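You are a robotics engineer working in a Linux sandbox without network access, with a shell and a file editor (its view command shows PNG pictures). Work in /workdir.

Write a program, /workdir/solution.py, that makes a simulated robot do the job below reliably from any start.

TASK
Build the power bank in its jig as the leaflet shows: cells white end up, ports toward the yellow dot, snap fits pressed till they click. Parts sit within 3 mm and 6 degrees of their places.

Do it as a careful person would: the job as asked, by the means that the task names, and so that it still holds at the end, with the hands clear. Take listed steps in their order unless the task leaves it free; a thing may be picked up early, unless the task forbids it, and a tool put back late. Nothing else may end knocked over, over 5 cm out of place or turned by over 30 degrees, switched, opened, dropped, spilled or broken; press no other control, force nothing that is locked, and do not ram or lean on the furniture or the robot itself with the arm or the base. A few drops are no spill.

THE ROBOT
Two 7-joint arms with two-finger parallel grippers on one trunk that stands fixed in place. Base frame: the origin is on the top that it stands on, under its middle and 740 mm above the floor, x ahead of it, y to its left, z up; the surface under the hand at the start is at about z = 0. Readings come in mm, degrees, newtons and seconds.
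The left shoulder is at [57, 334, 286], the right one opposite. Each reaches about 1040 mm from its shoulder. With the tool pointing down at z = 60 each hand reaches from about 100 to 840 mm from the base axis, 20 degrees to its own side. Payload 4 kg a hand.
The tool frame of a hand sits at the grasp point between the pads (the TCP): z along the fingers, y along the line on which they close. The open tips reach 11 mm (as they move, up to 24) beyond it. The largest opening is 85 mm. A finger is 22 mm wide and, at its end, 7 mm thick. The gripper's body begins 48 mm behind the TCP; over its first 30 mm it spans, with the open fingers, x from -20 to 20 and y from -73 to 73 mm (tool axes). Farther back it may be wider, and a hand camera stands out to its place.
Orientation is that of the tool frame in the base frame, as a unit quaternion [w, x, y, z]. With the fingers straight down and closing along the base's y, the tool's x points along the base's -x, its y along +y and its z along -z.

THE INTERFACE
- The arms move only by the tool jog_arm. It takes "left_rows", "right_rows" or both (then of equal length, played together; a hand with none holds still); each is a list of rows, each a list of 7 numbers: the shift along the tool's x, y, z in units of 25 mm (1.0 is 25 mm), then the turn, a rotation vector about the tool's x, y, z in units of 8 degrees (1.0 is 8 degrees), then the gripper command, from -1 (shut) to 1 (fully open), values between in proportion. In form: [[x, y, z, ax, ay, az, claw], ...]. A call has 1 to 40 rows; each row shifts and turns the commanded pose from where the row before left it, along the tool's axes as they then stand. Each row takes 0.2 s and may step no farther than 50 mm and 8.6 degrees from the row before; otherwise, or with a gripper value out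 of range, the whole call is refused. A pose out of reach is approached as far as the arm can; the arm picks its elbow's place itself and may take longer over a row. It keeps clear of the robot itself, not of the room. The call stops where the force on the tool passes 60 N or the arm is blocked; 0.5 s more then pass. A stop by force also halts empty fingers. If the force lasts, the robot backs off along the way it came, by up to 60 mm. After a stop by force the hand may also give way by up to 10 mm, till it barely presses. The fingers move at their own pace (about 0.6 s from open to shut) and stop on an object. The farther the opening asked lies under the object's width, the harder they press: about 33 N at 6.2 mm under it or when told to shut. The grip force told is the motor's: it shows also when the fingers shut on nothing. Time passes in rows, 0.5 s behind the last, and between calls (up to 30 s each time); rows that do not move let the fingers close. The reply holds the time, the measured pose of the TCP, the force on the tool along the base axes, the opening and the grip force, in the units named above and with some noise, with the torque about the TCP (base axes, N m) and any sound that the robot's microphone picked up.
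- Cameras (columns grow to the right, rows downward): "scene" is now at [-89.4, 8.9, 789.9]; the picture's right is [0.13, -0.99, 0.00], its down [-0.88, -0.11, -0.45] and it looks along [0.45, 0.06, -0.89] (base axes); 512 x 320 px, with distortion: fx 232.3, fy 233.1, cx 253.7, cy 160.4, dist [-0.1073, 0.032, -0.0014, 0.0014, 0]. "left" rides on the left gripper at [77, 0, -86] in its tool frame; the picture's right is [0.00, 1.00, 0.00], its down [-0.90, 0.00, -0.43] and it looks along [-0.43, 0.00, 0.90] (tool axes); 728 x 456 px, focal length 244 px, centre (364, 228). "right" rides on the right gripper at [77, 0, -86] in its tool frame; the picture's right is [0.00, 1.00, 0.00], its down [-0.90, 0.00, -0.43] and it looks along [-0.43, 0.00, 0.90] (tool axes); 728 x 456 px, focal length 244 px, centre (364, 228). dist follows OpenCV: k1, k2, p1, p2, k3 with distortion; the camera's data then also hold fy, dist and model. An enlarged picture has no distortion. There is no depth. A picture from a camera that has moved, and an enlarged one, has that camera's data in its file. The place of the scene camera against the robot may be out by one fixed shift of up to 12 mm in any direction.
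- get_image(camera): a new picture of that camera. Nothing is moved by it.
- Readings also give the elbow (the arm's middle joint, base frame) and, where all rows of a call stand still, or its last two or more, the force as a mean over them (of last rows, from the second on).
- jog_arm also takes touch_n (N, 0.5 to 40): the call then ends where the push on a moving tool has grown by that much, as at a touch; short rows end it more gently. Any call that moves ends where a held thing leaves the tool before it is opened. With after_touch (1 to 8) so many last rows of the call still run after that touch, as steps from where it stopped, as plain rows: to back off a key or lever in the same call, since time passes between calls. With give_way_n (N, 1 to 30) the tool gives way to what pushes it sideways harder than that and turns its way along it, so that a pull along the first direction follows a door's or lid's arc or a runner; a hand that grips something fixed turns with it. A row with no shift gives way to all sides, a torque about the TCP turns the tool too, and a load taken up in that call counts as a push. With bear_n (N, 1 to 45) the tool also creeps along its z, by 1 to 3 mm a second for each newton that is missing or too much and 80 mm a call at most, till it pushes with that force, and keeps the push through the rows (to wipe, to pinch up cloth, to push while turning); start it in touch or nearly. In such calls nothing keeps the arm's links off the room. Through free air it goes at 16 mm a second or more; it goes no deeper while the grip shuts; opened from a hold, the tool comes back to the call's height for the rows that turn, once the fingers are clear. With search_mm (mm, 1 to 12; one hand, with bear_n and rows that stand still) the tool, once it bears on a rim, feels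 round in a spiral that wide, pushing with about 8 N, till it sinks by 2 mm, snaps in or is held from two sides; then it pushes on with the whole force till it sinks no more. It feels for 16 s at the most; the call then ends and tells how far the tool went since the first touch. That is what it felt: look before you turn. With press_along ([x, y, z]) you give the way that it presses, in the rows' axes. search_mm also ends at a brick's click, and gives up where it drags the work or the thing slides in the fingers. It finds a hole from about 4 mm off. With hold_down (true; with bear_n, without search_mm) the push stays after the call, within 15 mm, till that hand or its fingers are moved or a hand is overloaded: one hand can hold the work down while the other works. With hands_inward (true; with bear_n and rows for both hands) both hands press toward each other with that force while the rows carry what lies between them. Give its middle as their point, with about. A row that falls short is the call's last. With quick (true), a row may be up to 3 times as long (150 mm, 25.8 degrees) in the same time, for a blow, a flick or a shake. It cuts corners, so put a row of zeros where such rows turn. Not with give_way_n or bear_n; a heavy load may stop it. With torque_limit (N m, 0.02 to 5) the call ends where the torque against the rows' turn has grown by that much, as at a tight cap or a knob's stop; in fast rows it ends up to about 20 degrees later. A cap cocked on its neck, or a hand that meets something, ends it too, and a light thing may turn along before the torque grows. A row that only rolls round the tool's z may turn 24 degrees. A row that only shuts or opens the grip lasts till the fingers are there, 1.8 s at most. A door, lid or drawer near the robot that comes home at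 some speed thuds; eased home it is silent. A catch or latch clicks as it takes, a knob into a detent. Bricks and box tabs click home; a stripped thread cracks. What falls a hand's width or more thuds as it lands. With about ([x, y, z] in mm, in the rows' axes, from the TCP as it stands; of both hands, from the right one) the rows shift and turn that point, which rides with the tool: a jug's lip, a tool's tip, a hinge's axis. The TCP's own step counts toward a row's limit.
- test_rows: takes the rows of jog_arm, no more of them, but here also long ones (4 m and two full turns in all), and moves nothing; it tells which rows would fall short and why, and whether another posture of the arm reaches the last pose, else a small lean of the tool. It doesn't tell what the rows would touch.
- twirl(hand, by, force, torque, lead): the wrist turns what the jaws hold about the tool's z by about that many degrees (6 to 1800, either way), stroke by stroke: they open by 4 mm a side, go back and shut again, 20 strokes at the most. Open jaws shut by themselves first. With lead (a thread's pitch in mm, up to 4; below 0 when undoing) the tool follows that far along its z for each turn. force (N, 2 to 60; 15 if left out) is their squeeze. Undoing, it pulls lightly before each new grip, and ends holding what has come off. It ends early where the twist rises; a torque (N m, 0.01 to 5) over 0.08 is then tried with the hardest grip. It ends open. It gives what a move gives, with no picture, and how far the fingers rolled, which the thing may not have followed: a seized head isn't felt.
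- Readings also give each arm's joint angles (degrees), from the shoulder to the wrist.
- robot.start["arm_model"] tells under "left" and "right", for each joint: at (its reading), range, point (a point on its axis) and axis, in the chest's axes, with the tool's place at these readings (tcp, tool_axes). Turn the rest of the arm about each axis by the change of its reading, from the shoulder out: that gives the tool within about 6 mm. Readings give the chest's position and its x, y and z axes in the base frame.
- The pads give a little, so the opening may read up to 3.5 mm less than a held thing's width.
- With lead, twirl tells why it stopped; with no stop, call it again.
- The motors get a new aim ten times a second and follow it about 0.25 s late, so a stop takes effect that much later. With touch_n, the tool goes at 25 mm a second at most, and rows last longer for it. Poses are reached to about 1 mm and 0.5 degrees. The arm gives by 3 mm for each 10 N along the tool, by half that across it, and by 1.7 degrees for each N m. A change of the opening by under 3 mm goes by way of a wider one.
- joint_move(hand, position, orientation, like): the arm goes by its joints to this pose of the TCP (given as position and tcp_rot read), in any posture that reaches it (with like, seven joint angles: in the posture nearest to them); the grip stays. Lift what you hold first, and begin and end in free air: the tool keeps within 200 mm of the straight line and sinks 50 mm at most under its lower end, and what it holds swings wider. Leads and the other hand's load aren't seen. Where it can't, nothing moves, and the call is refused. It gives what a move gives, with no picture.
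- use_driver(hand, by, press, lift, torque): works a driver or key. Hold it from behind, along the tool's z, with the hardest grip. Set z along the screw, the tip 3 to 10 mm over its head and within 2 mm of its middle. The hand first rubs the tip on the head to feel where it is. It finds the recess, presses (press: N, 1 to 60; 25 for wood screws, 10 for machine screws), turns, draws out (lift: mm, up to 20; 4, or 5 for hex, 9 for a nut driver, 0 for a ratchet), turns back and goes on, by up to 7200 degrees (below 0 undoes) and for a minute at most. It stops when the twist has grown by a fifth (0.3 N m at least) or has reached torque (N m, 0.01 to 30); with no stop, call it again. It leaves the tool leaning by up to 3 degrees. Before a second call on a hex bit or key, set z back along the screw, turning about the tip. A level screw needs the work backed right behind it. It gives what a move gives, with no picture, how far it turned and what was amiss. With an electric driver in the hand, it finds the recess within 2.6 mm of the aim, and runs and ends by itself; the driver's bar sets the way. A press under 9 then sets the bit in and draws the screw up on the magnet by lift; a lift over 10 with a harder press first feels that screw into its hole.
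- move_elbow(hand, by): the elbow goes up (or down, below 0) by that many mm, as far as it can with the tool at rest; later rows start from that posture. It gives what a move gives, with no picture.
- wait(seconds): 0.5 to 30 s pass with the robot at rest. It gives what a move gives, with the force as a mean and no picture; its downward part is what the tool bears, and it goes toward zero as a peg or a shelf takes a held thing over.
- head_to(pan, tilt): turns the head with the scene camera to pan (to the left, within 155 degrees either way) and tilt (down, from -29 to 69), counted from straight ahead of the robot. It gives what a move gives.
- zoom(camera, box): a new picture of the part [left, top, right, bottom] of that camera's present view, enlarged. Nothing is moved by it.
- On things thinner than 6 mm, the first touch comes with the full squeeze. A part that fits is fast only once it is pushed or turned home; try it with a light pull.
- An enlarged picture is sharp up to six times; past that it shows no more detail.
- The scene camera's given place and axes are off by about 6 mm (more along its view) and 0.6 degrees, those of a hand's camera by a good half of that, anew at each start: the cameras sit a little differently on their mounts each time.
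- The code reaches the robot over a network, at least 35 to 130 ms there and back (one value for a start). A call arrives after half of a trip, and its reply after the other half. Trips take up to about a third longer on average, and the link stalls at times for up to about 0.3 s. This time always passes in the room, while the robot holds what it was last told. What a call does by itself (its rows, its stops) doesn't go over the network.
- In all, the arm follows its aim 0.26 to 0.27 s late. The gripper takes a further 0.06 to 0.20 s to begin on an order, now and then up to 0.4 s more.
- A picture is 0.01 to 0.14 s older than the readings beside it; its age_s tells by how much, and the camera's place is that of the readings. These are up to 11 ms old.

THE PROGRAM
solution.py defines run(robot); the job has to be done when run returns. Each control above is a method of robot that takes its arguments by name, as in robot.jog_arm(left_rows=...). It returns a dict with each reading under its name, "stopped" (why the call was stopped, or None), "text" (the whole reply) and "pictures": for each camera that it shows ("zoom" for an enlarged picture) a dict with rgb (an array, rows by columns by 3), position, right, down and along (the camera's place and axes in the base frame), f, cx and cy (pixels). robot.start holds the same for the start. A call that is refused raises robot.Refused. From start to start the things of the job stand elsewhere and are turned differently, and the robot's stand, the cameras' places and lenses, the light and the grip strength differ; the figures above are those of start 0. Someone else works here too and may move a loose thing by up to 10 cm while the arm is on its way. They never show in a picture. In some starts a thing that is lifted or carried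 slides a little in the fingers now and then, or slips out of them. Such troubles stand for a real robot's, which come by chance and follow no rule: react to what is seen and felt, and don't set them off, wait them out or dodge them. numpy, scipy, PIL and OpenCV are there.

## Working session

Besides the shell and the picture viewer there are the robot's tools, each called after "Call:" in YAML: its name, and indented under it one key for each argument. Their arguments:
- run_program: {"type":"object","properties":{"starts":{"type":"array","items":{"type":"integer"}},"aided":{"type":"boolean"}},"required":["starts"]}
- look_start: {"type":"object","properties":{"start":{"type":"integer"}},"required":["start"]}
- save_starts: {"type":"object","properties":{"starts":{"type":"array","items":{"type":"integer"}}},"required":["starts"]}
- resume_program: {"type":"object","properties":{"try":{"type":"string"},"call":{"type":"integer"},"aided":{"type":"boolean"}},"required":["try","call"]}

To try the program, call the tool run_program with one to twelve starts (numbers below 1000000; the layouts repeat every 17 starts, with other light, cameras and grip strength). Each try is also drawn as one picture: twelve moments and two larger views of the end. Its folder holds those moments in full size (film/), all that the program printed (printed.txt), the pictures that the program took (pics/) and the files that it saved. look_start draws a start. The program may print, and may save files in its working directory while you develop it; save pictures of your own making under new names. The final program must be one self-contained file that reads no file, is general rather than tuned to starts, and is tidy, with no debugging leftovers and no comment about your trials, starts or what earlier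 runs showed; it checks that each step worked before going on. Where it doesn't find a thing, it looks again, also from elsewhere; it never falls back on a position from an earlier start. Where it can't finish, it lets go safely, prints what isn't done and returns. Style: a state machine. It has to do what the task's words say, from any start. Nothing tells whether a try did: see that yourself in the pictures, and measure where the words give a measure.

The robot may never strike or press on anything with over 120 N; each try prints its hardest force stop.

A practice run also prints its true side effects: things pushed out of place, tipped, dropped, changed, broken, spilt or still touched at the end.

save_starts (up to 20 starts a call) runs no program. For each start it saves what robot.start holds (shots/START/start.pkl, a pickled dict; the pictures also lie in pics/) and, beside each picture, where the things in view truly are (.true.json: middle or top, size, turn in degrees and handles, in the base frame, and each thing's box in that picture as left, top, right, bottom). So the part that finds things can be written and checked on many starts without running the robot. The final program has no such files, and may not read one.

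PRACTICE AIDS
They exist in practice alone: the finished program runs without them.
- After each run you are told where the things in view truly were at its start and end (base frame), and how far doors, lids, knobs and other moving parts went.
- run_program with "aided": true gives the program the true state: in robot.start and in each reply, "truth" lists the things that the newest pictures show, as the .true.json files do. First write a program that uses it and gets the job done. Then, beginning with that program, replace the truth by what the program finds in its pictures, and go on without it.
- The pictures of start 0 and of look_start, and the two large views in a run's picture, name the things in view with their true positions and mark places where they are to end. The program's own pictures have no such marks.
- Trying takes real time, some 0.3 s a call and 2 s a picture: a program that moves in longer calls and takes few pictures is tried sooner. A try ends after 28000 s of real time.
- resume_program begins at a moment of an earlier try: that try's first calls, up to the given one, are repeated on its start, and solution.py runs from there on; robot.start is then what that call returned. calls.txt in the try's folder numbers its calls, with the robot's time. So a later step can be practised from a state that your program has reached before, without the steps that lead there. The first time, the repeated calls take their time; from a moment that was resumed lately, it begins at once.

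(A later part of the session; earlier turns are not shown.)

```bash
cat /tmp/bash_jobs.1000/dc3e373ec325/stdout | tail -50; cat /tmp/bash_jobs.1000/dc3e373ec325/stderr | tail; ls /tmp/bash_jobs.1000/dc3e373ec325; ps aux | grep python | head; cd /workdir; wc -l src/* dev/*.py
```

```text
pid
stderr
stdout
waiter
agent     3539  0.0  0.0   4320  2652 ?        S    22:07   0:00 grep python
   101 src/a_head.py
   142 src/b_view.py
   285 src/c_models.py
   142 src/d_fit.py
   283 src/e_find.py
   111 src/f_bench.py
   187 src/g_arm.py
   201 src/h_plan.py
   419 src/i_build.py
    48 dev/cal1.py
    48 dev/collect.py
    20 dev/data.py
    34 dev/dims.py
    19 dev/dv.py
    12 dev/e1.py
    20 dev/e2.py
    18 dev/e3.py
    22 dev/e4.py
    39 dev/e5.py
    30 dev/e6.py
    18 dev/e7.py
     3 dev/ed.py
    19 dev/fix0.py
    20 dev/layouts.py
    45 dev/lib0.py
    43 dev/lib1.py
    69 dev/log.py
    15 dev/m.py
   111 dev/mech.py
     8 dev/mont.py
    26 dev/p.py
    33 dev/px.py
    24 dev/t.py
     6 dev/tr.py
    10 dev/u.py
     6 dev/v.py
    24 dev/x.py
  2661 total
```

```bash
cd /workdir; cat src/h_plan.py
```

```text
# ------------------------------------------------------------------ planning grasps and ways

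TRAVEL_HEIGHT = 104.0      # the hand and its load travel above the tallest loose part
TURNING_LEAN = 50.0        # the lean at which a fallen part is taken, to be stood up by a quarter turn


@dataclass(eq=False)
class Grasp:
    thing: Thing
    tool: np.ndarray           # where the tool is when the fingers shut
    width: float
    stance: np.ndarray         # how the thing is to lie if it is put down again
    cost: float
    plain: bool = False        # whether it holds the thing as it must be held to be built in
    arm: Arm = None
    opening: float = 0.0
    detours: int = 0           # how often the thing must be put down before it can be built in

    @property
    def hover(self):
        """The pose from which the thing is examined and the fingers go in."""
        tips = apply(self.tool, [0, 0, finger_reach(self.width)])
        return self.tool @ shift(z=-40 - max(self.thing.top - tips[2], 5))


def leaning_tool(base, lean, width):
    """The tool leaning over base's x axis, the lowest corner of its tips (upright: their middle) at the origin."""
    return base @ turn("y", 180 + lean) @ shift(11 * np.sign(lean), 0, -finger_reach(width))


def grasp_frames(thing):
    """Frames for the finger tips, with y the line of closing, and the thing's width along it."""
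    kind = thing.kind
    yaws = (0, 180) if kind.long else np.arange(0, 360, 90 if kind.symmetry else 22.5)
    if thing.upright:
        frames = [thing.pose @ flat(kind.grip[0], 0, kind.grip[1], yaw) for yaw in yaws]
    else:
        lying = abs(thing.pose[2, 2]) < 0.7 and not kind.long
        start = heading(thing.pose[:3, 2 if lying else 0])
        tips = max(thing.level + 0.7, thing.top - 24)
        frames = [flat(*thing.middle[:2], tips, start + yaw) for yaw in ((0, 180) if lying else yaws)]
    return [(frame, kind.grip[2] if kind.long and thing.upright else np.ptp(apply(inv(frame), thing.corners)[:, 1]))
            for frame in frames]


def turning_grasp(thing, frame, width):
    """The grasp by which a thing can be put down with the frame's x axis pointing up."""
    corners = apply(inv(frame), thing.corners)
    touched = corners[abs(corners[:, 1]) > width / 2 - 0.3]
    sin, cos = np.sin(np.radians(TURNING_LEAN)), np.cos(np.radians(TURNING_LEAN))
    shallow, deep = ((touched[:, 0] + (touched[:, 2] * cos - depth) / sin).max() for depth in (4.5, 14))
    clear_of_mat = corners[:, 0].min() + 22 * cos + 0.7
    tool = leaning_tool(frame @ shift(max(min(shallow, clear_of_mat), deep)), TURNING_LEAN, width)
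    return Grasp(thing, tool, width, pose(axes=(turn("y", -90) @ inv(frame) @ thing.pose)[:3, :3]), 0.0)


def possible_grasps(thing):
    """All ways to hold a thing, whichever arm does it and whatever stands around it."""
    kind = thing.kind
    stance = UPRIGHT if thing.upright else pose(axes=thing.pose[:3, :3])
    offsets = (0,) if kind is BOARD else (0, -30, 30, -48, 48) if kind.long else (0, -7, 7)
    for frame, width in grasp_frames(thing):
        if width > 70:
            continue
        plain = thing.upright and abs(width - kind.grip[2]) < 1
        low = frame @ shift(z=1.5 - kind.grip[1]) if thing.upright and kind.size.max() < 20 else frame
        for offset in offsets:
            effort = 30 * abs(offset) / (max(offsets) or 1)
            yield Grasp(thing, leaning_tool(frame @ shift(offset), 0, width), width, stance, effort, plain)
            for lean in (15, -15, 30, -30, 45):
                corner = offset + 4 * np.sign(lean)
                bite = thing.top - low[2, 3] - corner * np.tan(np.radians(lean))
                if kind.long or corner * lean > 0 and bite > 3.4:
                    yield Grasp(thing, leaning_tool(low @ shift(corner), lean, width), width, stance,
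                                effort + 20 + abs(lean))
        if not thing.upright and not kind.long and frame[:3, 0] @ thing.pose[:3, 2] > -0.5:
            yield turning_grasp(thing, frame, width)


def room_for(tool, boxes, obstacles):
    """How far boxes that ride with the tool stay from the obstacles."""
    return distance_to_boxes(apply(inv(tool), obstacles), boxes)


def off_the_mat(tool, opening):
    """Whether the hand behind the fingers stays well over the mat."""
    return apply(tool, box_corners(hand_boxes(opening)[10:]))[:, 2].min() > 10


def nearby(points, place, reach):
    return points[np.linalg.norm(points[:, :2] - place[:2], axis=1) < reach]


def quarter_turns(T):
    """By how many quarter turns a pose is off upright."""
    return round(np.degrees(np.arccos(np.clip(T[2, 2], -1, 1))) / 90)


class Planner:
    def __init__(self, bench, arms):
        self.bench, self.arms = bench, arms

    def seat_for(self, arm, kind, place, held, width):
        """The pose in its place that this arm best gives a held part, or None."""
        built = np.concatenate([thing.surface for thing in [self.bench.jig] + self.bench.built])
        found = []
        for seat in self.bench.seats(kind, place, held):
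            tool = seat @ inv(held)
            if (arm.reaches(tool) and arm.reaches(shift(z=kind.entry + 20) @ tool)
                    and room_for(shift(z=2.5) @ tool, hand_boxes(width), built) > 1.5):
                found.append((arm.strain(tool), seat))
        return min(found, key=itemgetter(0), default=(0, None))[1]

    def grasps(self, things, place=None, favour=lambda grasp: 0.0, others=None):
        """Yields the grasps of these things that are in reach and clear of the others, the best first."""
        queue, order = [], count()
        for thing in things:
            for grasp, arm in product(possible_grasps(thing), self.arms):
                if arm.reaches(grasp.tool) and arm.reaches(shift(z=TRAVEL_HEIGHT) @ grasp.tool):
                    grasp = replace(grasp, arm=arm, detours=0 if grasp.plain else 1 + quarter_turns(grasp.stance))
                    grasp.cost += arm.strain(grasp.tool) + 60 * (1 - thing.score) + 200 * grasp.detours - favour(grasp)
                    heappush(queue, (grasp.cost, next(order), grasp))
        obstacles = {thing: nearby(self.bench.obstacles(thing, others), thing.middle, 420) for thing in things}
        while queue:
            _, _, grasp = heappop(queue)
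            if grasp.opening:
                yield grasp
            elif self._check(grasp, place, obstacles[grasp.thing]):
                heappush(queue, (grasp.cost, next(order), grasp))

    def _check(self, grasp, place, obstacles):
        """Whether a grasp is clear.  Sets its opening, and adds to its cost if it is tight or a detour."""
        thing, rooms = grasp.thing, []
        place = thing.kind.places[0] if place is None else place
        for opening in (grasp.width + 12, grasp.width + 6):
            tip = finger_reach(opening)
            boxes = np.r_[hand_boxes(opening), [(-11, 11, -opening / 2, opening / 2, -48, tip)]]
            room = min(room_for(T, boxes, obstacles) for T in (grasp.tool, grasp.hover))
            rooms.append((min(room, 7) - 2.5 * (opening < grasp.width + 10), room, opening))
        merit, room, grasp.opening = max(rooms)
        grasp.cost += 12 * (7 - merit) + 150 * (room < 1)
        if grasp.plain and self.seat_for(grasp.arm, thing.kind, place, inv(grasp.tool) @ thing.pose, grasp.width) is None:
            grasp.detours, grasp.cost = 1, grasp.cost + 200
        return ((room >= 1 or not thing.examined) and off_the_mat(grasp.tool, grasp.opening)
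                and room_for(grasp.tool, hand_boxes(grasp.opening), thing.surface) > 2)

    def hemmed_in(self):
        """The parts near the jig that could not be taken straight to their places once the stack is tall."""
        bench = self.bench
        for thing in bench.loose:
            if thing.kind in LATE_PARTS and thing.distance_to(bench.finished) < 80:
                now, later = (next(self.grasps([thing], others=bench.others() + extra), None)
                              for extra in ([], [bench.finished]))
                if now and (later is None or later.detours and later.cost > now.cost + 5):
                    yield thing

    def crowding(self, thing):
        """The loose parts that stand in the way of what would else be the best grasp of a thing."""
        fixed = [other for other in self.bench.others() if other in self.bench.built or other.kind not in LEAFLET_STEPS]
        grasp = next(self.grasps([thing], others=fixed), None)
        return self.bench.loose_parts(grasp.tool, hand_boxes(grasp.opening), thing) if grasp else []

    def resting_places(self, grasp, held):
        """Yields poses on the free mat for a held thing from which it takes fewer detours, the handiest first."""
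        arm, kind = grasp.arm, grasp.thing.kind
        obstacles, rest = self.bench.obstacles(), resting(kind, grasp.stance)
        radius = np.linalg.norm(apply(rest, kind.corners)[:, :2], axis=1).max()
        spots = np.array([spot for spot in np.mgrid[190:640:25, -700:700:25].reshape(2, -1).T if self.bench.holds(spot)])
        free = np.minimum(cKDTree(obstacles[obstacles[:, 2] < 130, :2]).query(spots)[0],
                          cKDTree(self.bench.finished.surface[:, :2]).query(spots)[0] - 65) - radius
        options = []
        for spot, room in zip(spots[free > 18], free[free > 18]):
            away = np.linalg.norm(spot - grasp.thing.middle[:2])
            for yaw in range(0, 360, 30) if away > 40 else ():
                T = flat(*spot, 0, yaw) @ rest
                tool = T @ inv(held)
                if arm.reaches(tool) and arm.reaches(shift(z=TRAVEL_HEIGHT + 20) @ tool):
                    options.append((arm.strain(tool) + arm.strain(tool_down(*spot, 0, 90 * arm.sign))
                                    + 0.1 * away - 0.6 * min(room, 50), T, tool))
        for _, T, tool in sorted(options, key=itemgetter(0))[:400]:
            if room_for(tool, hand_boxes(grasp.width + 12), obstacles) > 12:
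                best = next(self.grasps([Thing(kind, T, examined=True)]), None)
                if best and best.detours < max(grasp.detours, 1):
                    yield T

    def route(self, arm, goal, load=None, then=()):
        """Poses up, across and down to goal that keep the hand and its load clear, or None."""
        boxes = hand_boxes(max(arm.opening, arm.width))
        boxes = boxes if load is None else np.r_[boxes, bounding_box(load)]
        corners, obstacles = box_corners(boxes), self.bench.obstacles()

        def ends(height):
            return [shift(z=max(height - apply(T, corners)[:, 2].min(), 0)) @ T for T in (arm.aim, goal)]

        margin = min(14, *(room_for(T, boxes, obstacles) - 3 for T in ends(200)))
        clear = (poses for start, end in map(ends, TRAVEL_HEIGHT + 22 * np.arange(9)) for bulge in (0, 60, 130)
                 for poses in [[start] + arm.course(start, end, bulge)]
                 if all(room_for(T, boxes, obstacles) > max(margin, 3) for T in poses))
        return next((poses + [goal] for poses in islice(clear, 3) if arm.can_follow([*poses, goal, *then])), None)
```

```bash
cd /workdir; cat src/i_build.py
```

```text
# ------------------------------------------------------------------ the job

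class State(Enum):
    """Each state is run by the Builder's method of that name, which returns the next state."""
    SURVEY = "survey"
    CHOOSE = "choose"
    SEARCH = "search"
    EXAMINE = "examine"
    GRASP = "take"
    CARRY = "carry"
    SET_DOWN = "set_down"
    INSERT = "insert"
    PRESS = "press"
    INSPECT = "inspect"
    ADVANCE = "advance"
    WITHDRAW = "withdraw"
    DONE = "done"


class Builder:
    STATES_PER_STEP = 70
    SURVEY_BOX = [154, 0, 574, 263]

    def __init__(self, robot):
        self.start, self.sounds = robot.start, []
        readings = dict(robot.start)
        self.arms = [Arm(robot, side, readings, self.sounds) for side in ("left", "right")]
        self.steps = [(kind, place) for kind in LEAFLET_STEPS for place in kind.places]
        self.bench = self.planner = None
        self.stations = {}         # where each arm waits while the other works
        self.arm = None            # the arm that is away from its station
        self.grasp = None
        self.held = None           # the pose in the tool's frame of what the arm holds
        self.goal = None           # the pose that it is carried to
        self.lookouts = None       # the places from which a missing part is yet to be looked for
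        self.budget = self.STATES_PER_STEP
        self.jams = 0
        self.doubts = []

    @property
    def kind(self):
        return self.steps[0][0]

    @property
    def place(self):
        return self.steps[0][1]

    def run(self):
        state = State.SURVEY
        while state is not State.DONE:
            self.budget -= 1
            if self.budget < 0 and state is not State.ADVANCE:
                state = State.WITHDRAW
            try:
                state = getattr(self, state.value)()
            except Trouble as trouble:
                print(f"{state.name}: {trouble}")
                state = self.recover(state)
        for doubt in self.doubts:
            print(doubt)
        left = ", ".join(kind.name for kind, _ in self.steps)
        print(f"Not built in: {left}." if left else "The power bank is built.")

    # Getting about

    def travel(self, goal):
        load = None if self.held is None else apply(self.held, self.grasp.thing.kind.corners)
        poses = self.planner.route(self.arm, goal, load)
        if poses is None:
            raise Trouble("there is no clear way")
        self.arm.follow(poses)
        self.arm.settle(goal, 2.5)

    def fly(self, arm, goal):
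        """A move high over everything, for as long as the bench is not known."""
        arm.follow(arm.course(arm.aim, goal))
        arm.settle(goal, 4)

    def work_with(self, arm):
        """Sends the other arm back to its station."""
        if self.arm not in (None, arm):
            self.travel(self.stations[self.arm])
        self.arm = arm

    def still_holds(self):
        return self.arm.width > max(self.grasp.width - 4.5, 2.5)

    # Finding the jig and the parts

    def survey(self):
        jig = self.locate_jig()
        x, y = jig.pose[:2, 3]
        overviews, jig_views = [], {}
        for arm in self.arms:
            self.stations[arm] = tool_down(340, y + 437 * arm.sign, 364, 90 * arm.sign)
            self.fly(arm, self.stations[arm])
            overviews.append((arm, arm.look(box=self.SURVEY_BOX)))
            arm.mat_hue = overviews[-1][1].ground_hue()
        for arm in self.arms:
            self.fly(arm, tool_down(340, y + 137 * arm.sign, 364, 90 * arm.sign))
            overviews.append((arm, arm.look(box=self.SURVEY_BOX)))
            jig_views[arm] = []
            for yaw, aside, height in ((90, 70, 240), (180, 0, 140), (90, -50, 140), (0, 0, 140)):
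                self.fly(arm, tool_down(x, y + aside * arm.sign, height, yaw * arm.sign))
                jig_views[arm].append(arm.look(jig.corners, 14))
            arm.rise(110, 45)
            self.fly(arm, self.stations[arm])
        jig.pose, errors, used, residue = calibrate(jig_views, jig.pose)
        if used < 3 or residue > 0.8:
            raise Trouble("the views of the jig do not agree")
        for arm, view in overviews:
            arm.mount_error = errors[arm]
            view.remount(arm.mount_error)
        self.bench = Bench(jig, [view for _, view in overviews])
        self.planner = Planner(self.bench, self.arms)
        return State.CHOOSE

    def locate_jig(self):
        views = [arm.view_of(self.start["pictures"][arm.side]) for arm in self.arms if not self.stations]
        found = [jig for jig in map(find_jig, views) if jig]
        for yaw, arm in product((90, 180, 20), self.arms):
            if not found:
                back = arm.aim
                self.fly(arm, tool_down(330, 110 * arm.sign, 380, yaw * arm.sign))
                found = [jig for jig in [find_jig(arm.look(box=[64, 0, 664, 376]))] if jig]
                self.fly(arm, back if found else tool_down(340, 330 * arm.sign, 380, 90 * arm.sign))
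        if not found:
            raise Trouble("the jig is not in sight")
        return max(found, key=attrgetter("score"))

    def choose(self):
        """Picks the next thing to take and goes to look at it."""
        if not self.steps:
            return State.WITHDRAW
        for grasp in (grasp for things in self.next_things() for grasp in islice(self.grasps_of(things), 25)):
            self.work_with(grasp.arm)
            grasp.arm.opening = grasp.opening
            for aside in (45, -45, 0):
                lookout = grasp.hover @ shift(0, aside, -50)
                poses = self.planner.route(grasp.arm, lookout, then=[grasp.hover, grasp.tool])
                if poses and self.is_clear(lookout) and self.is_clear(blend(lookout, grasp.hover, 0.5)):
                    self.grasp = grasp
                    grasp.arm.follow(poses)
                    return State.EXAMINE
        return State.SEARCH

    def next_things(self):
        """Yields groups of things of which one is to be taken: first what is in the way, then the step's parts."""
        bench = self.bench
        parts = bench.parts(self.kind)
        urgent = bench.in_the_way(self.kind, self.place)
        if len(bench.built) < 2:
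            urgent += self.planner.hemmed_in()
        for things in [[thing] for thing in urgent] + [parts]:
            yield from ([other] for thing in things for other in bench.lying_on(thing))
            yield things
            yield from ([other] for thing in things for other in self.planner.crowding(thing))

    def grasps_of(self, things):
        def favour(grasp):
            distance, angle = gap(grasp.arm.aim, grasp.hover)
            return 25 * (grasp.arm is self.arm) + 40 * (distance < 15 and angle < 10)

        own = all(thing.kind is self.kind for thing in things)
        for grasp in self.planner.grasps(things, self.place if own else None, favour):
            grasp.detours = max(grasp.detours, not own)
            yield grasp

    def is_clear(self, tool):
        return room_for(tool, hand_boxes(self.arm.opening), self.bench.obstacles()) > 6

    def search(self):
        """Looks for the step's part from one more place."""
        if self.lookouts is None:
            self.lookouts = self.bench_lookouts()
        if not self.lookouts:
            return State.WITHDRAW
        point, height, yaw = self.lookouts.pop(0)
        options = []
        for arm, turned, back in product(self.arms, range(0, 360, 30), (-40, 40, 120, 200)):
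            tool = tool_down(*point[:2], height, turned) @ shift(back)
            if arm.reaches(tool) and tool[0, 3] > 150:
                cost = arm.strain(tool) + 0.3 * abs(back + 40) + 0.2 * abs(wrap(turned - yaw * arm.sign))
                options.append((cost - 20 * (arm is self.arm), arm, tool))
        for _, arm, tool in sorted(options, key=itemgetter(0))[:12]:
            self.work_with(arm)
            poses = self.is_clear(tool) and self.planner.route(arm, tool)
            if poses:
                arm.follow(poses)
                view = arm.look([(*point[:2], 0)], 0.55 * height)
                self.bench.update(view)
                for level in {PLATE_TOP, *(thing.top for thing in self.bench.built[-2:])}:
                    if not self.bench.parts(self.kind):
                        self.bench.update(view, [(self.kind,)], level)
                break
        return State.CHOOSE

    def bench_lookouts(self):
        """Points to look at all over the bench, each with the height and the heading to look from."""
        middle = self.bench.plate[:3, 3]
        points = [np.array([x, middle[1] + y]) for y in (-130, 130, -390, 390) for x in (190, 460)]
        return [(point, 290, yaw) for yaw in (20, 180) for point in points]

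    # Taking a part

    def examine(self):
        """Looks at the chosen thing from two places, and plans its grasp anew."""
        arm, bench, sought = self.arm, self.bench, self.grasp.thing
        views = [arm.look(sought.corners, 55)]
        bench.update(views[0])
        thing = next((thing for thing in bench.parts(sought.kind) if thing is sought or thing.overlaps(sought)), None)
        if thing is not None:
            arm.settle(self.grasp.hover, 2.5)
            views.append(arm.look(thing.corners, 25))
            bench.loose.remove(thing)
            thing = measure(thing, views, bench.others())
        if thing is None or thing.score < 0.45:
            print(f"The {sought.kind.name} is not where it was seen.")
            arm.rise(90, 45)
            bench.update(arm.look([sought.middle], 150))
            return State.CHOOSE
        thing.score = max(thing.score, 0.8)
        bench.loose = [other for other in bench.loose if other.kind is not thing.kind or not other.overlaps(thing)]
        bench.loose.append(thing)
        for other in bench.loose:
            if not other.examined and other.kind in LEAFLET_STEPS and other.distance_to(thing) < 22:
                closer = measure(other, views, bench.others(other))
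                other.pose = closer.pose if closer.score > 0.55 else other.pose
        self.grasp = next(self.grasps_of([thing]), None)
        if self.grasp is None or self.grasp.arm is not arm or bench.lying_on(thing):
            return State.CHOOSE
        distance, angle = gap(arm.aim, self.grasp.hover)
        return State.GRASP if distance < 25 and angle < 25 else State.CHOOSE

    def take(self):
        arm, grasp = self.arm, self.grasp
        thing = grasp.thing
        arm.opening = grasp.opening
        arm.follow([grasp.hover], 25)
        arm.settle(grasp.hover @ shift(z=33))
        if arm.feel(grasp.tool, 5, 3) and gap(arm.now, grasp.tool)[0] > 2:
            raise Trouble(f"the fingers met something at the {thing.kind.name}")
        held = inv(arm.now) @ thing.pose
        held[1, 3] = (inv(grasp.tool) @ thing.pose)[1, 3]
        held[:3, :3] = (inv(grasp.tool) @ thing.pose)[:3, :3]
        arm.set_fingers(0)
        if not self.still_holds() or arm.width > grasp.width + 2:
            arm.set_fingers(grasp.opening)
            raise Trouble(f"the fingers did not shut on the {thing.kind.name}")
        self.held, self.lookouts = held, None
        self.bench.loose.remove(thing)
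        arm.rise(24, 8)
        return State.CARRY

    def carry(self):
        """Takes the held part over its place, or over a free spot, and looks how it sits in the fingers."""
        arm, grasp = self.arm, self.grasp
        kind = grasp.thing.kind
        self.goal = None if grasp.detours else self.planner.seat_for(arm, kind, self.place, self.held, grasp.width)
        if self.goal is None:
            grasp.detours = max(grasp.detours, 1)
            self.goal = self.free_spot()
        self.travel(shift(z=15 + (20 if grasp.detours else kind.entry)) @ self.goal @ inv(self.held))
        fit = measure_held(kind, self.held, arm.look(apply(arm.aim @ self.held, kind.corners), 14))
        if not self.still_holds():
            raise Trouble(f"the {kind.name} left the fingers")
        if fit.support > 0.35:
            self.held = fit.pose
        if grasp.detours:
            return State.SET_DOWN
        fits = self.planner.seat_for(arm, kind, self.place, self.held, grasp.width) is not None
        return State.INSERT if fits else State.CARRY

    def free_spot(self):
        kind = self.grasp.thing.kind
        for T in islice(self.planner.resting_places(self.grasp, self.held), 12):
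            tool = T @ inv(self.held)
            if self.planner.route(self.arm, shift(z=35) @ tool, apply(self.held, kind.corners), [tool]):
                return T
        raise Trouble(f"there is no free spot for the {kind.name}")

    def set_down(self):
        arm, kind = self.arm, self.grasp.thing.kind
        tool = self.goal @ inv(self.held)
        tips = apply(tool, box_corners(hand_boxes(self.grasp.width)))[:, 2].min()
        arm.settle(shift(z=4 - min(tips, 0)) @ tool)
        arm.feel(shift(z=-4) @ tool, 2, 1)
        self.let_go()
        self.bench.loose.append(Thing(kind, self.goal, 0.8))
        arm.follow([arm.aim @ shift(z=-45)], 10)
        return State.CHOOSE

    def let_go(self):
        self.arm.set_fingers(self.grasp.width + 9)
        self.held = None

    # Building it in

    def insert(self):
        """Lowers the part into its place; where it catches on a rim, the hand gives way and then feels round."""
        arm, kind = self.arm, self.kind
        tool = self.goal @ inv(self.held)

        def short_of_seat():
            return arm.now[2, 3] - tool[2, 3]

        self.sounds.clear()
        arm.settle(shift(z=kind.entry + 3) @ tool)
        arm.feel(shift(z=-1.5) @ tool, 3, 1.3)
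        if short_of_seat() > 1.8:
            arm.bear(7, 1.4 + short_of_seat() / 14)
        if short_of_seat() > 2.4 and self.jams and self.still_holds():
            arm.bear(8, search_mm=3)
        if not self.still_holds():
            raise Trouble(f"the {kind.name} left the fingers")
        if short_of_seat() > 2.4:
            self.jams += 1
            self.grasp.detours = int(self.jams % 3 == 0)
            raise Trouble(f"the {kind.name} stops {short_of_seat():.1f} mm short of its seat")
        self.let_go()
        arm.rise(kind.size[2] - kind.grip[1] + (7 if kind.press else 40))
        return State.PRESS if kind.press else State.INSPECT

    def press(self):
        """Presses the part home with the finger tips, harder if it has not clicked, and feels its height."""
        arm, kind = self.arm, self.kind
        spots, height, opening, force = kind.press
        yaw = min((0, 180), key=lambda yaw: gap(arm.aim, self.bench.plate @ tool_down(0, 0, 0, yaw))[1])
        for force in (force, force + 8, force + 16):
            for x in spots:
                home = self.bench.plate @ tool_down(self.place + x, 0, kind.seat + height + finger_reach(opening), yaw)
                if arm.opening != opening:
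                    arm.set_fingers(opening)
                arm.settle(shift(z=6) @ home, 1.3)
                touched = arm.feel(shift(z=-3) @ home, 2, 1.5)
                if touched:
                    arm.bear(force)
                proud = arm.now[2, 3] - home[2, 3]
                arm.rise(8)
                if not touched:
                    return State.INSPECT
            clicked = self.sounds.count("snap") - self.sounds.count("pop") >= kind.snaps
            if clicked and proud < 1.2:
                return State.ADVANCE
        if proud < 1.2:
            self.doubts.append(f"The {kind.name} sits in its place, but no click was heard.")
            return State.ADVANCE
        return State.INSPECT

    def inspect(self):
        """Looks whether the step's part sits in its place.  If it lies otherwise, it is taken up again."""
        arm, bench, kind = self.arm, self.bench, self.kind
        seated = Thing(kind, self.goal)
        arm.opening = kind.grip[2] + 14
        if kind is CELL and spot_share(kind, seated.pose, arm.look(seated.corners, 10)) > 0.55:
            return State.ADVANCE
        hover = shift(*seated.middle[:2] - arm.aim[:2, 3], seated.top + 70 - arm.aim[2, 3]) @ arm.aim
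        views = []
        for tool in (hover @ shift(0, 45, -50), hover):
            self.travel(tool)
            views.append(arm.look(seated.corners, 30))
        thing = measure(seated, views, bench.others())
        if thing.score < 0.45:
            self.lookouts = [(seated.middle, 230, yaw) for yaw in (90, 180)] + self.bench_lookouts()
            return State.SEARCH
        distance, angle = gap(seated.pose, thing.pose)
        if distance < 3.5 and angle < 4 and self.jams < 2:
            self.jams += 1
            self.travel(shift(z=-35) @ hover)
            return State.PRESS if kind.press else State.ADVANCE
        bench.loose.append(thing)
        return State.CHOOSE

    def advance(self):
        self.bench.built.append(Thing(self.kind, self.goal))
        self.steps.pop(0)
        self.budget, self.jams, self.lookouts = self.STATES_PER_STEP, 0, None
        return State.CHOOSE

    # When things go wrong, and at the end

    def recover(self, state):
        """Backs the working arm off and tells where to take the job up again."""
        if state is State.WITHDRAW:
            return State.DONE
        if state is State.SURVEY:
            self.budget -= self.STATES_PER_STEP // 3
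            return State.SURVEY
        arm = self.arm
        lost = self.held is not None and not self.still_holds()
        try:
            if lost:
                self.let_go()
            arm.rise(max(self.kind.entry if state is State.INSERT else 0, 30) if arm.now[2, 3] < 200 else 5)
        except Trouble as trouble:
            print(trouble)
        if lost and state is State.INSERT:
            return State.INSPECT
        if lost:
            self.lookouts = [(arm.now[:3, 3], height, yaw) for height, yaw in ((230, 90), (320, 180))]
            self.lookouts += self.bench_lookouts()
            return State.SEARCH
        if self.held is not None:
            return State.CARRY
        return State.INSPECT if state in (State.PRESS, State.INSPECT) else State.CHOOSE

    def withdraw(self):
        """Puts down what is still held and takes the hands clear of the work."""
        if self.held is not None:
            self.goal = self.free_spot()
            self.travel(shift(z=35) @ self.goal @ inv(self.held))
            self.set_down()
        if self.bench is not None:
            self.work_with(None)
        return State.DONE


def run(robot):
    Builder(robot).run()
```

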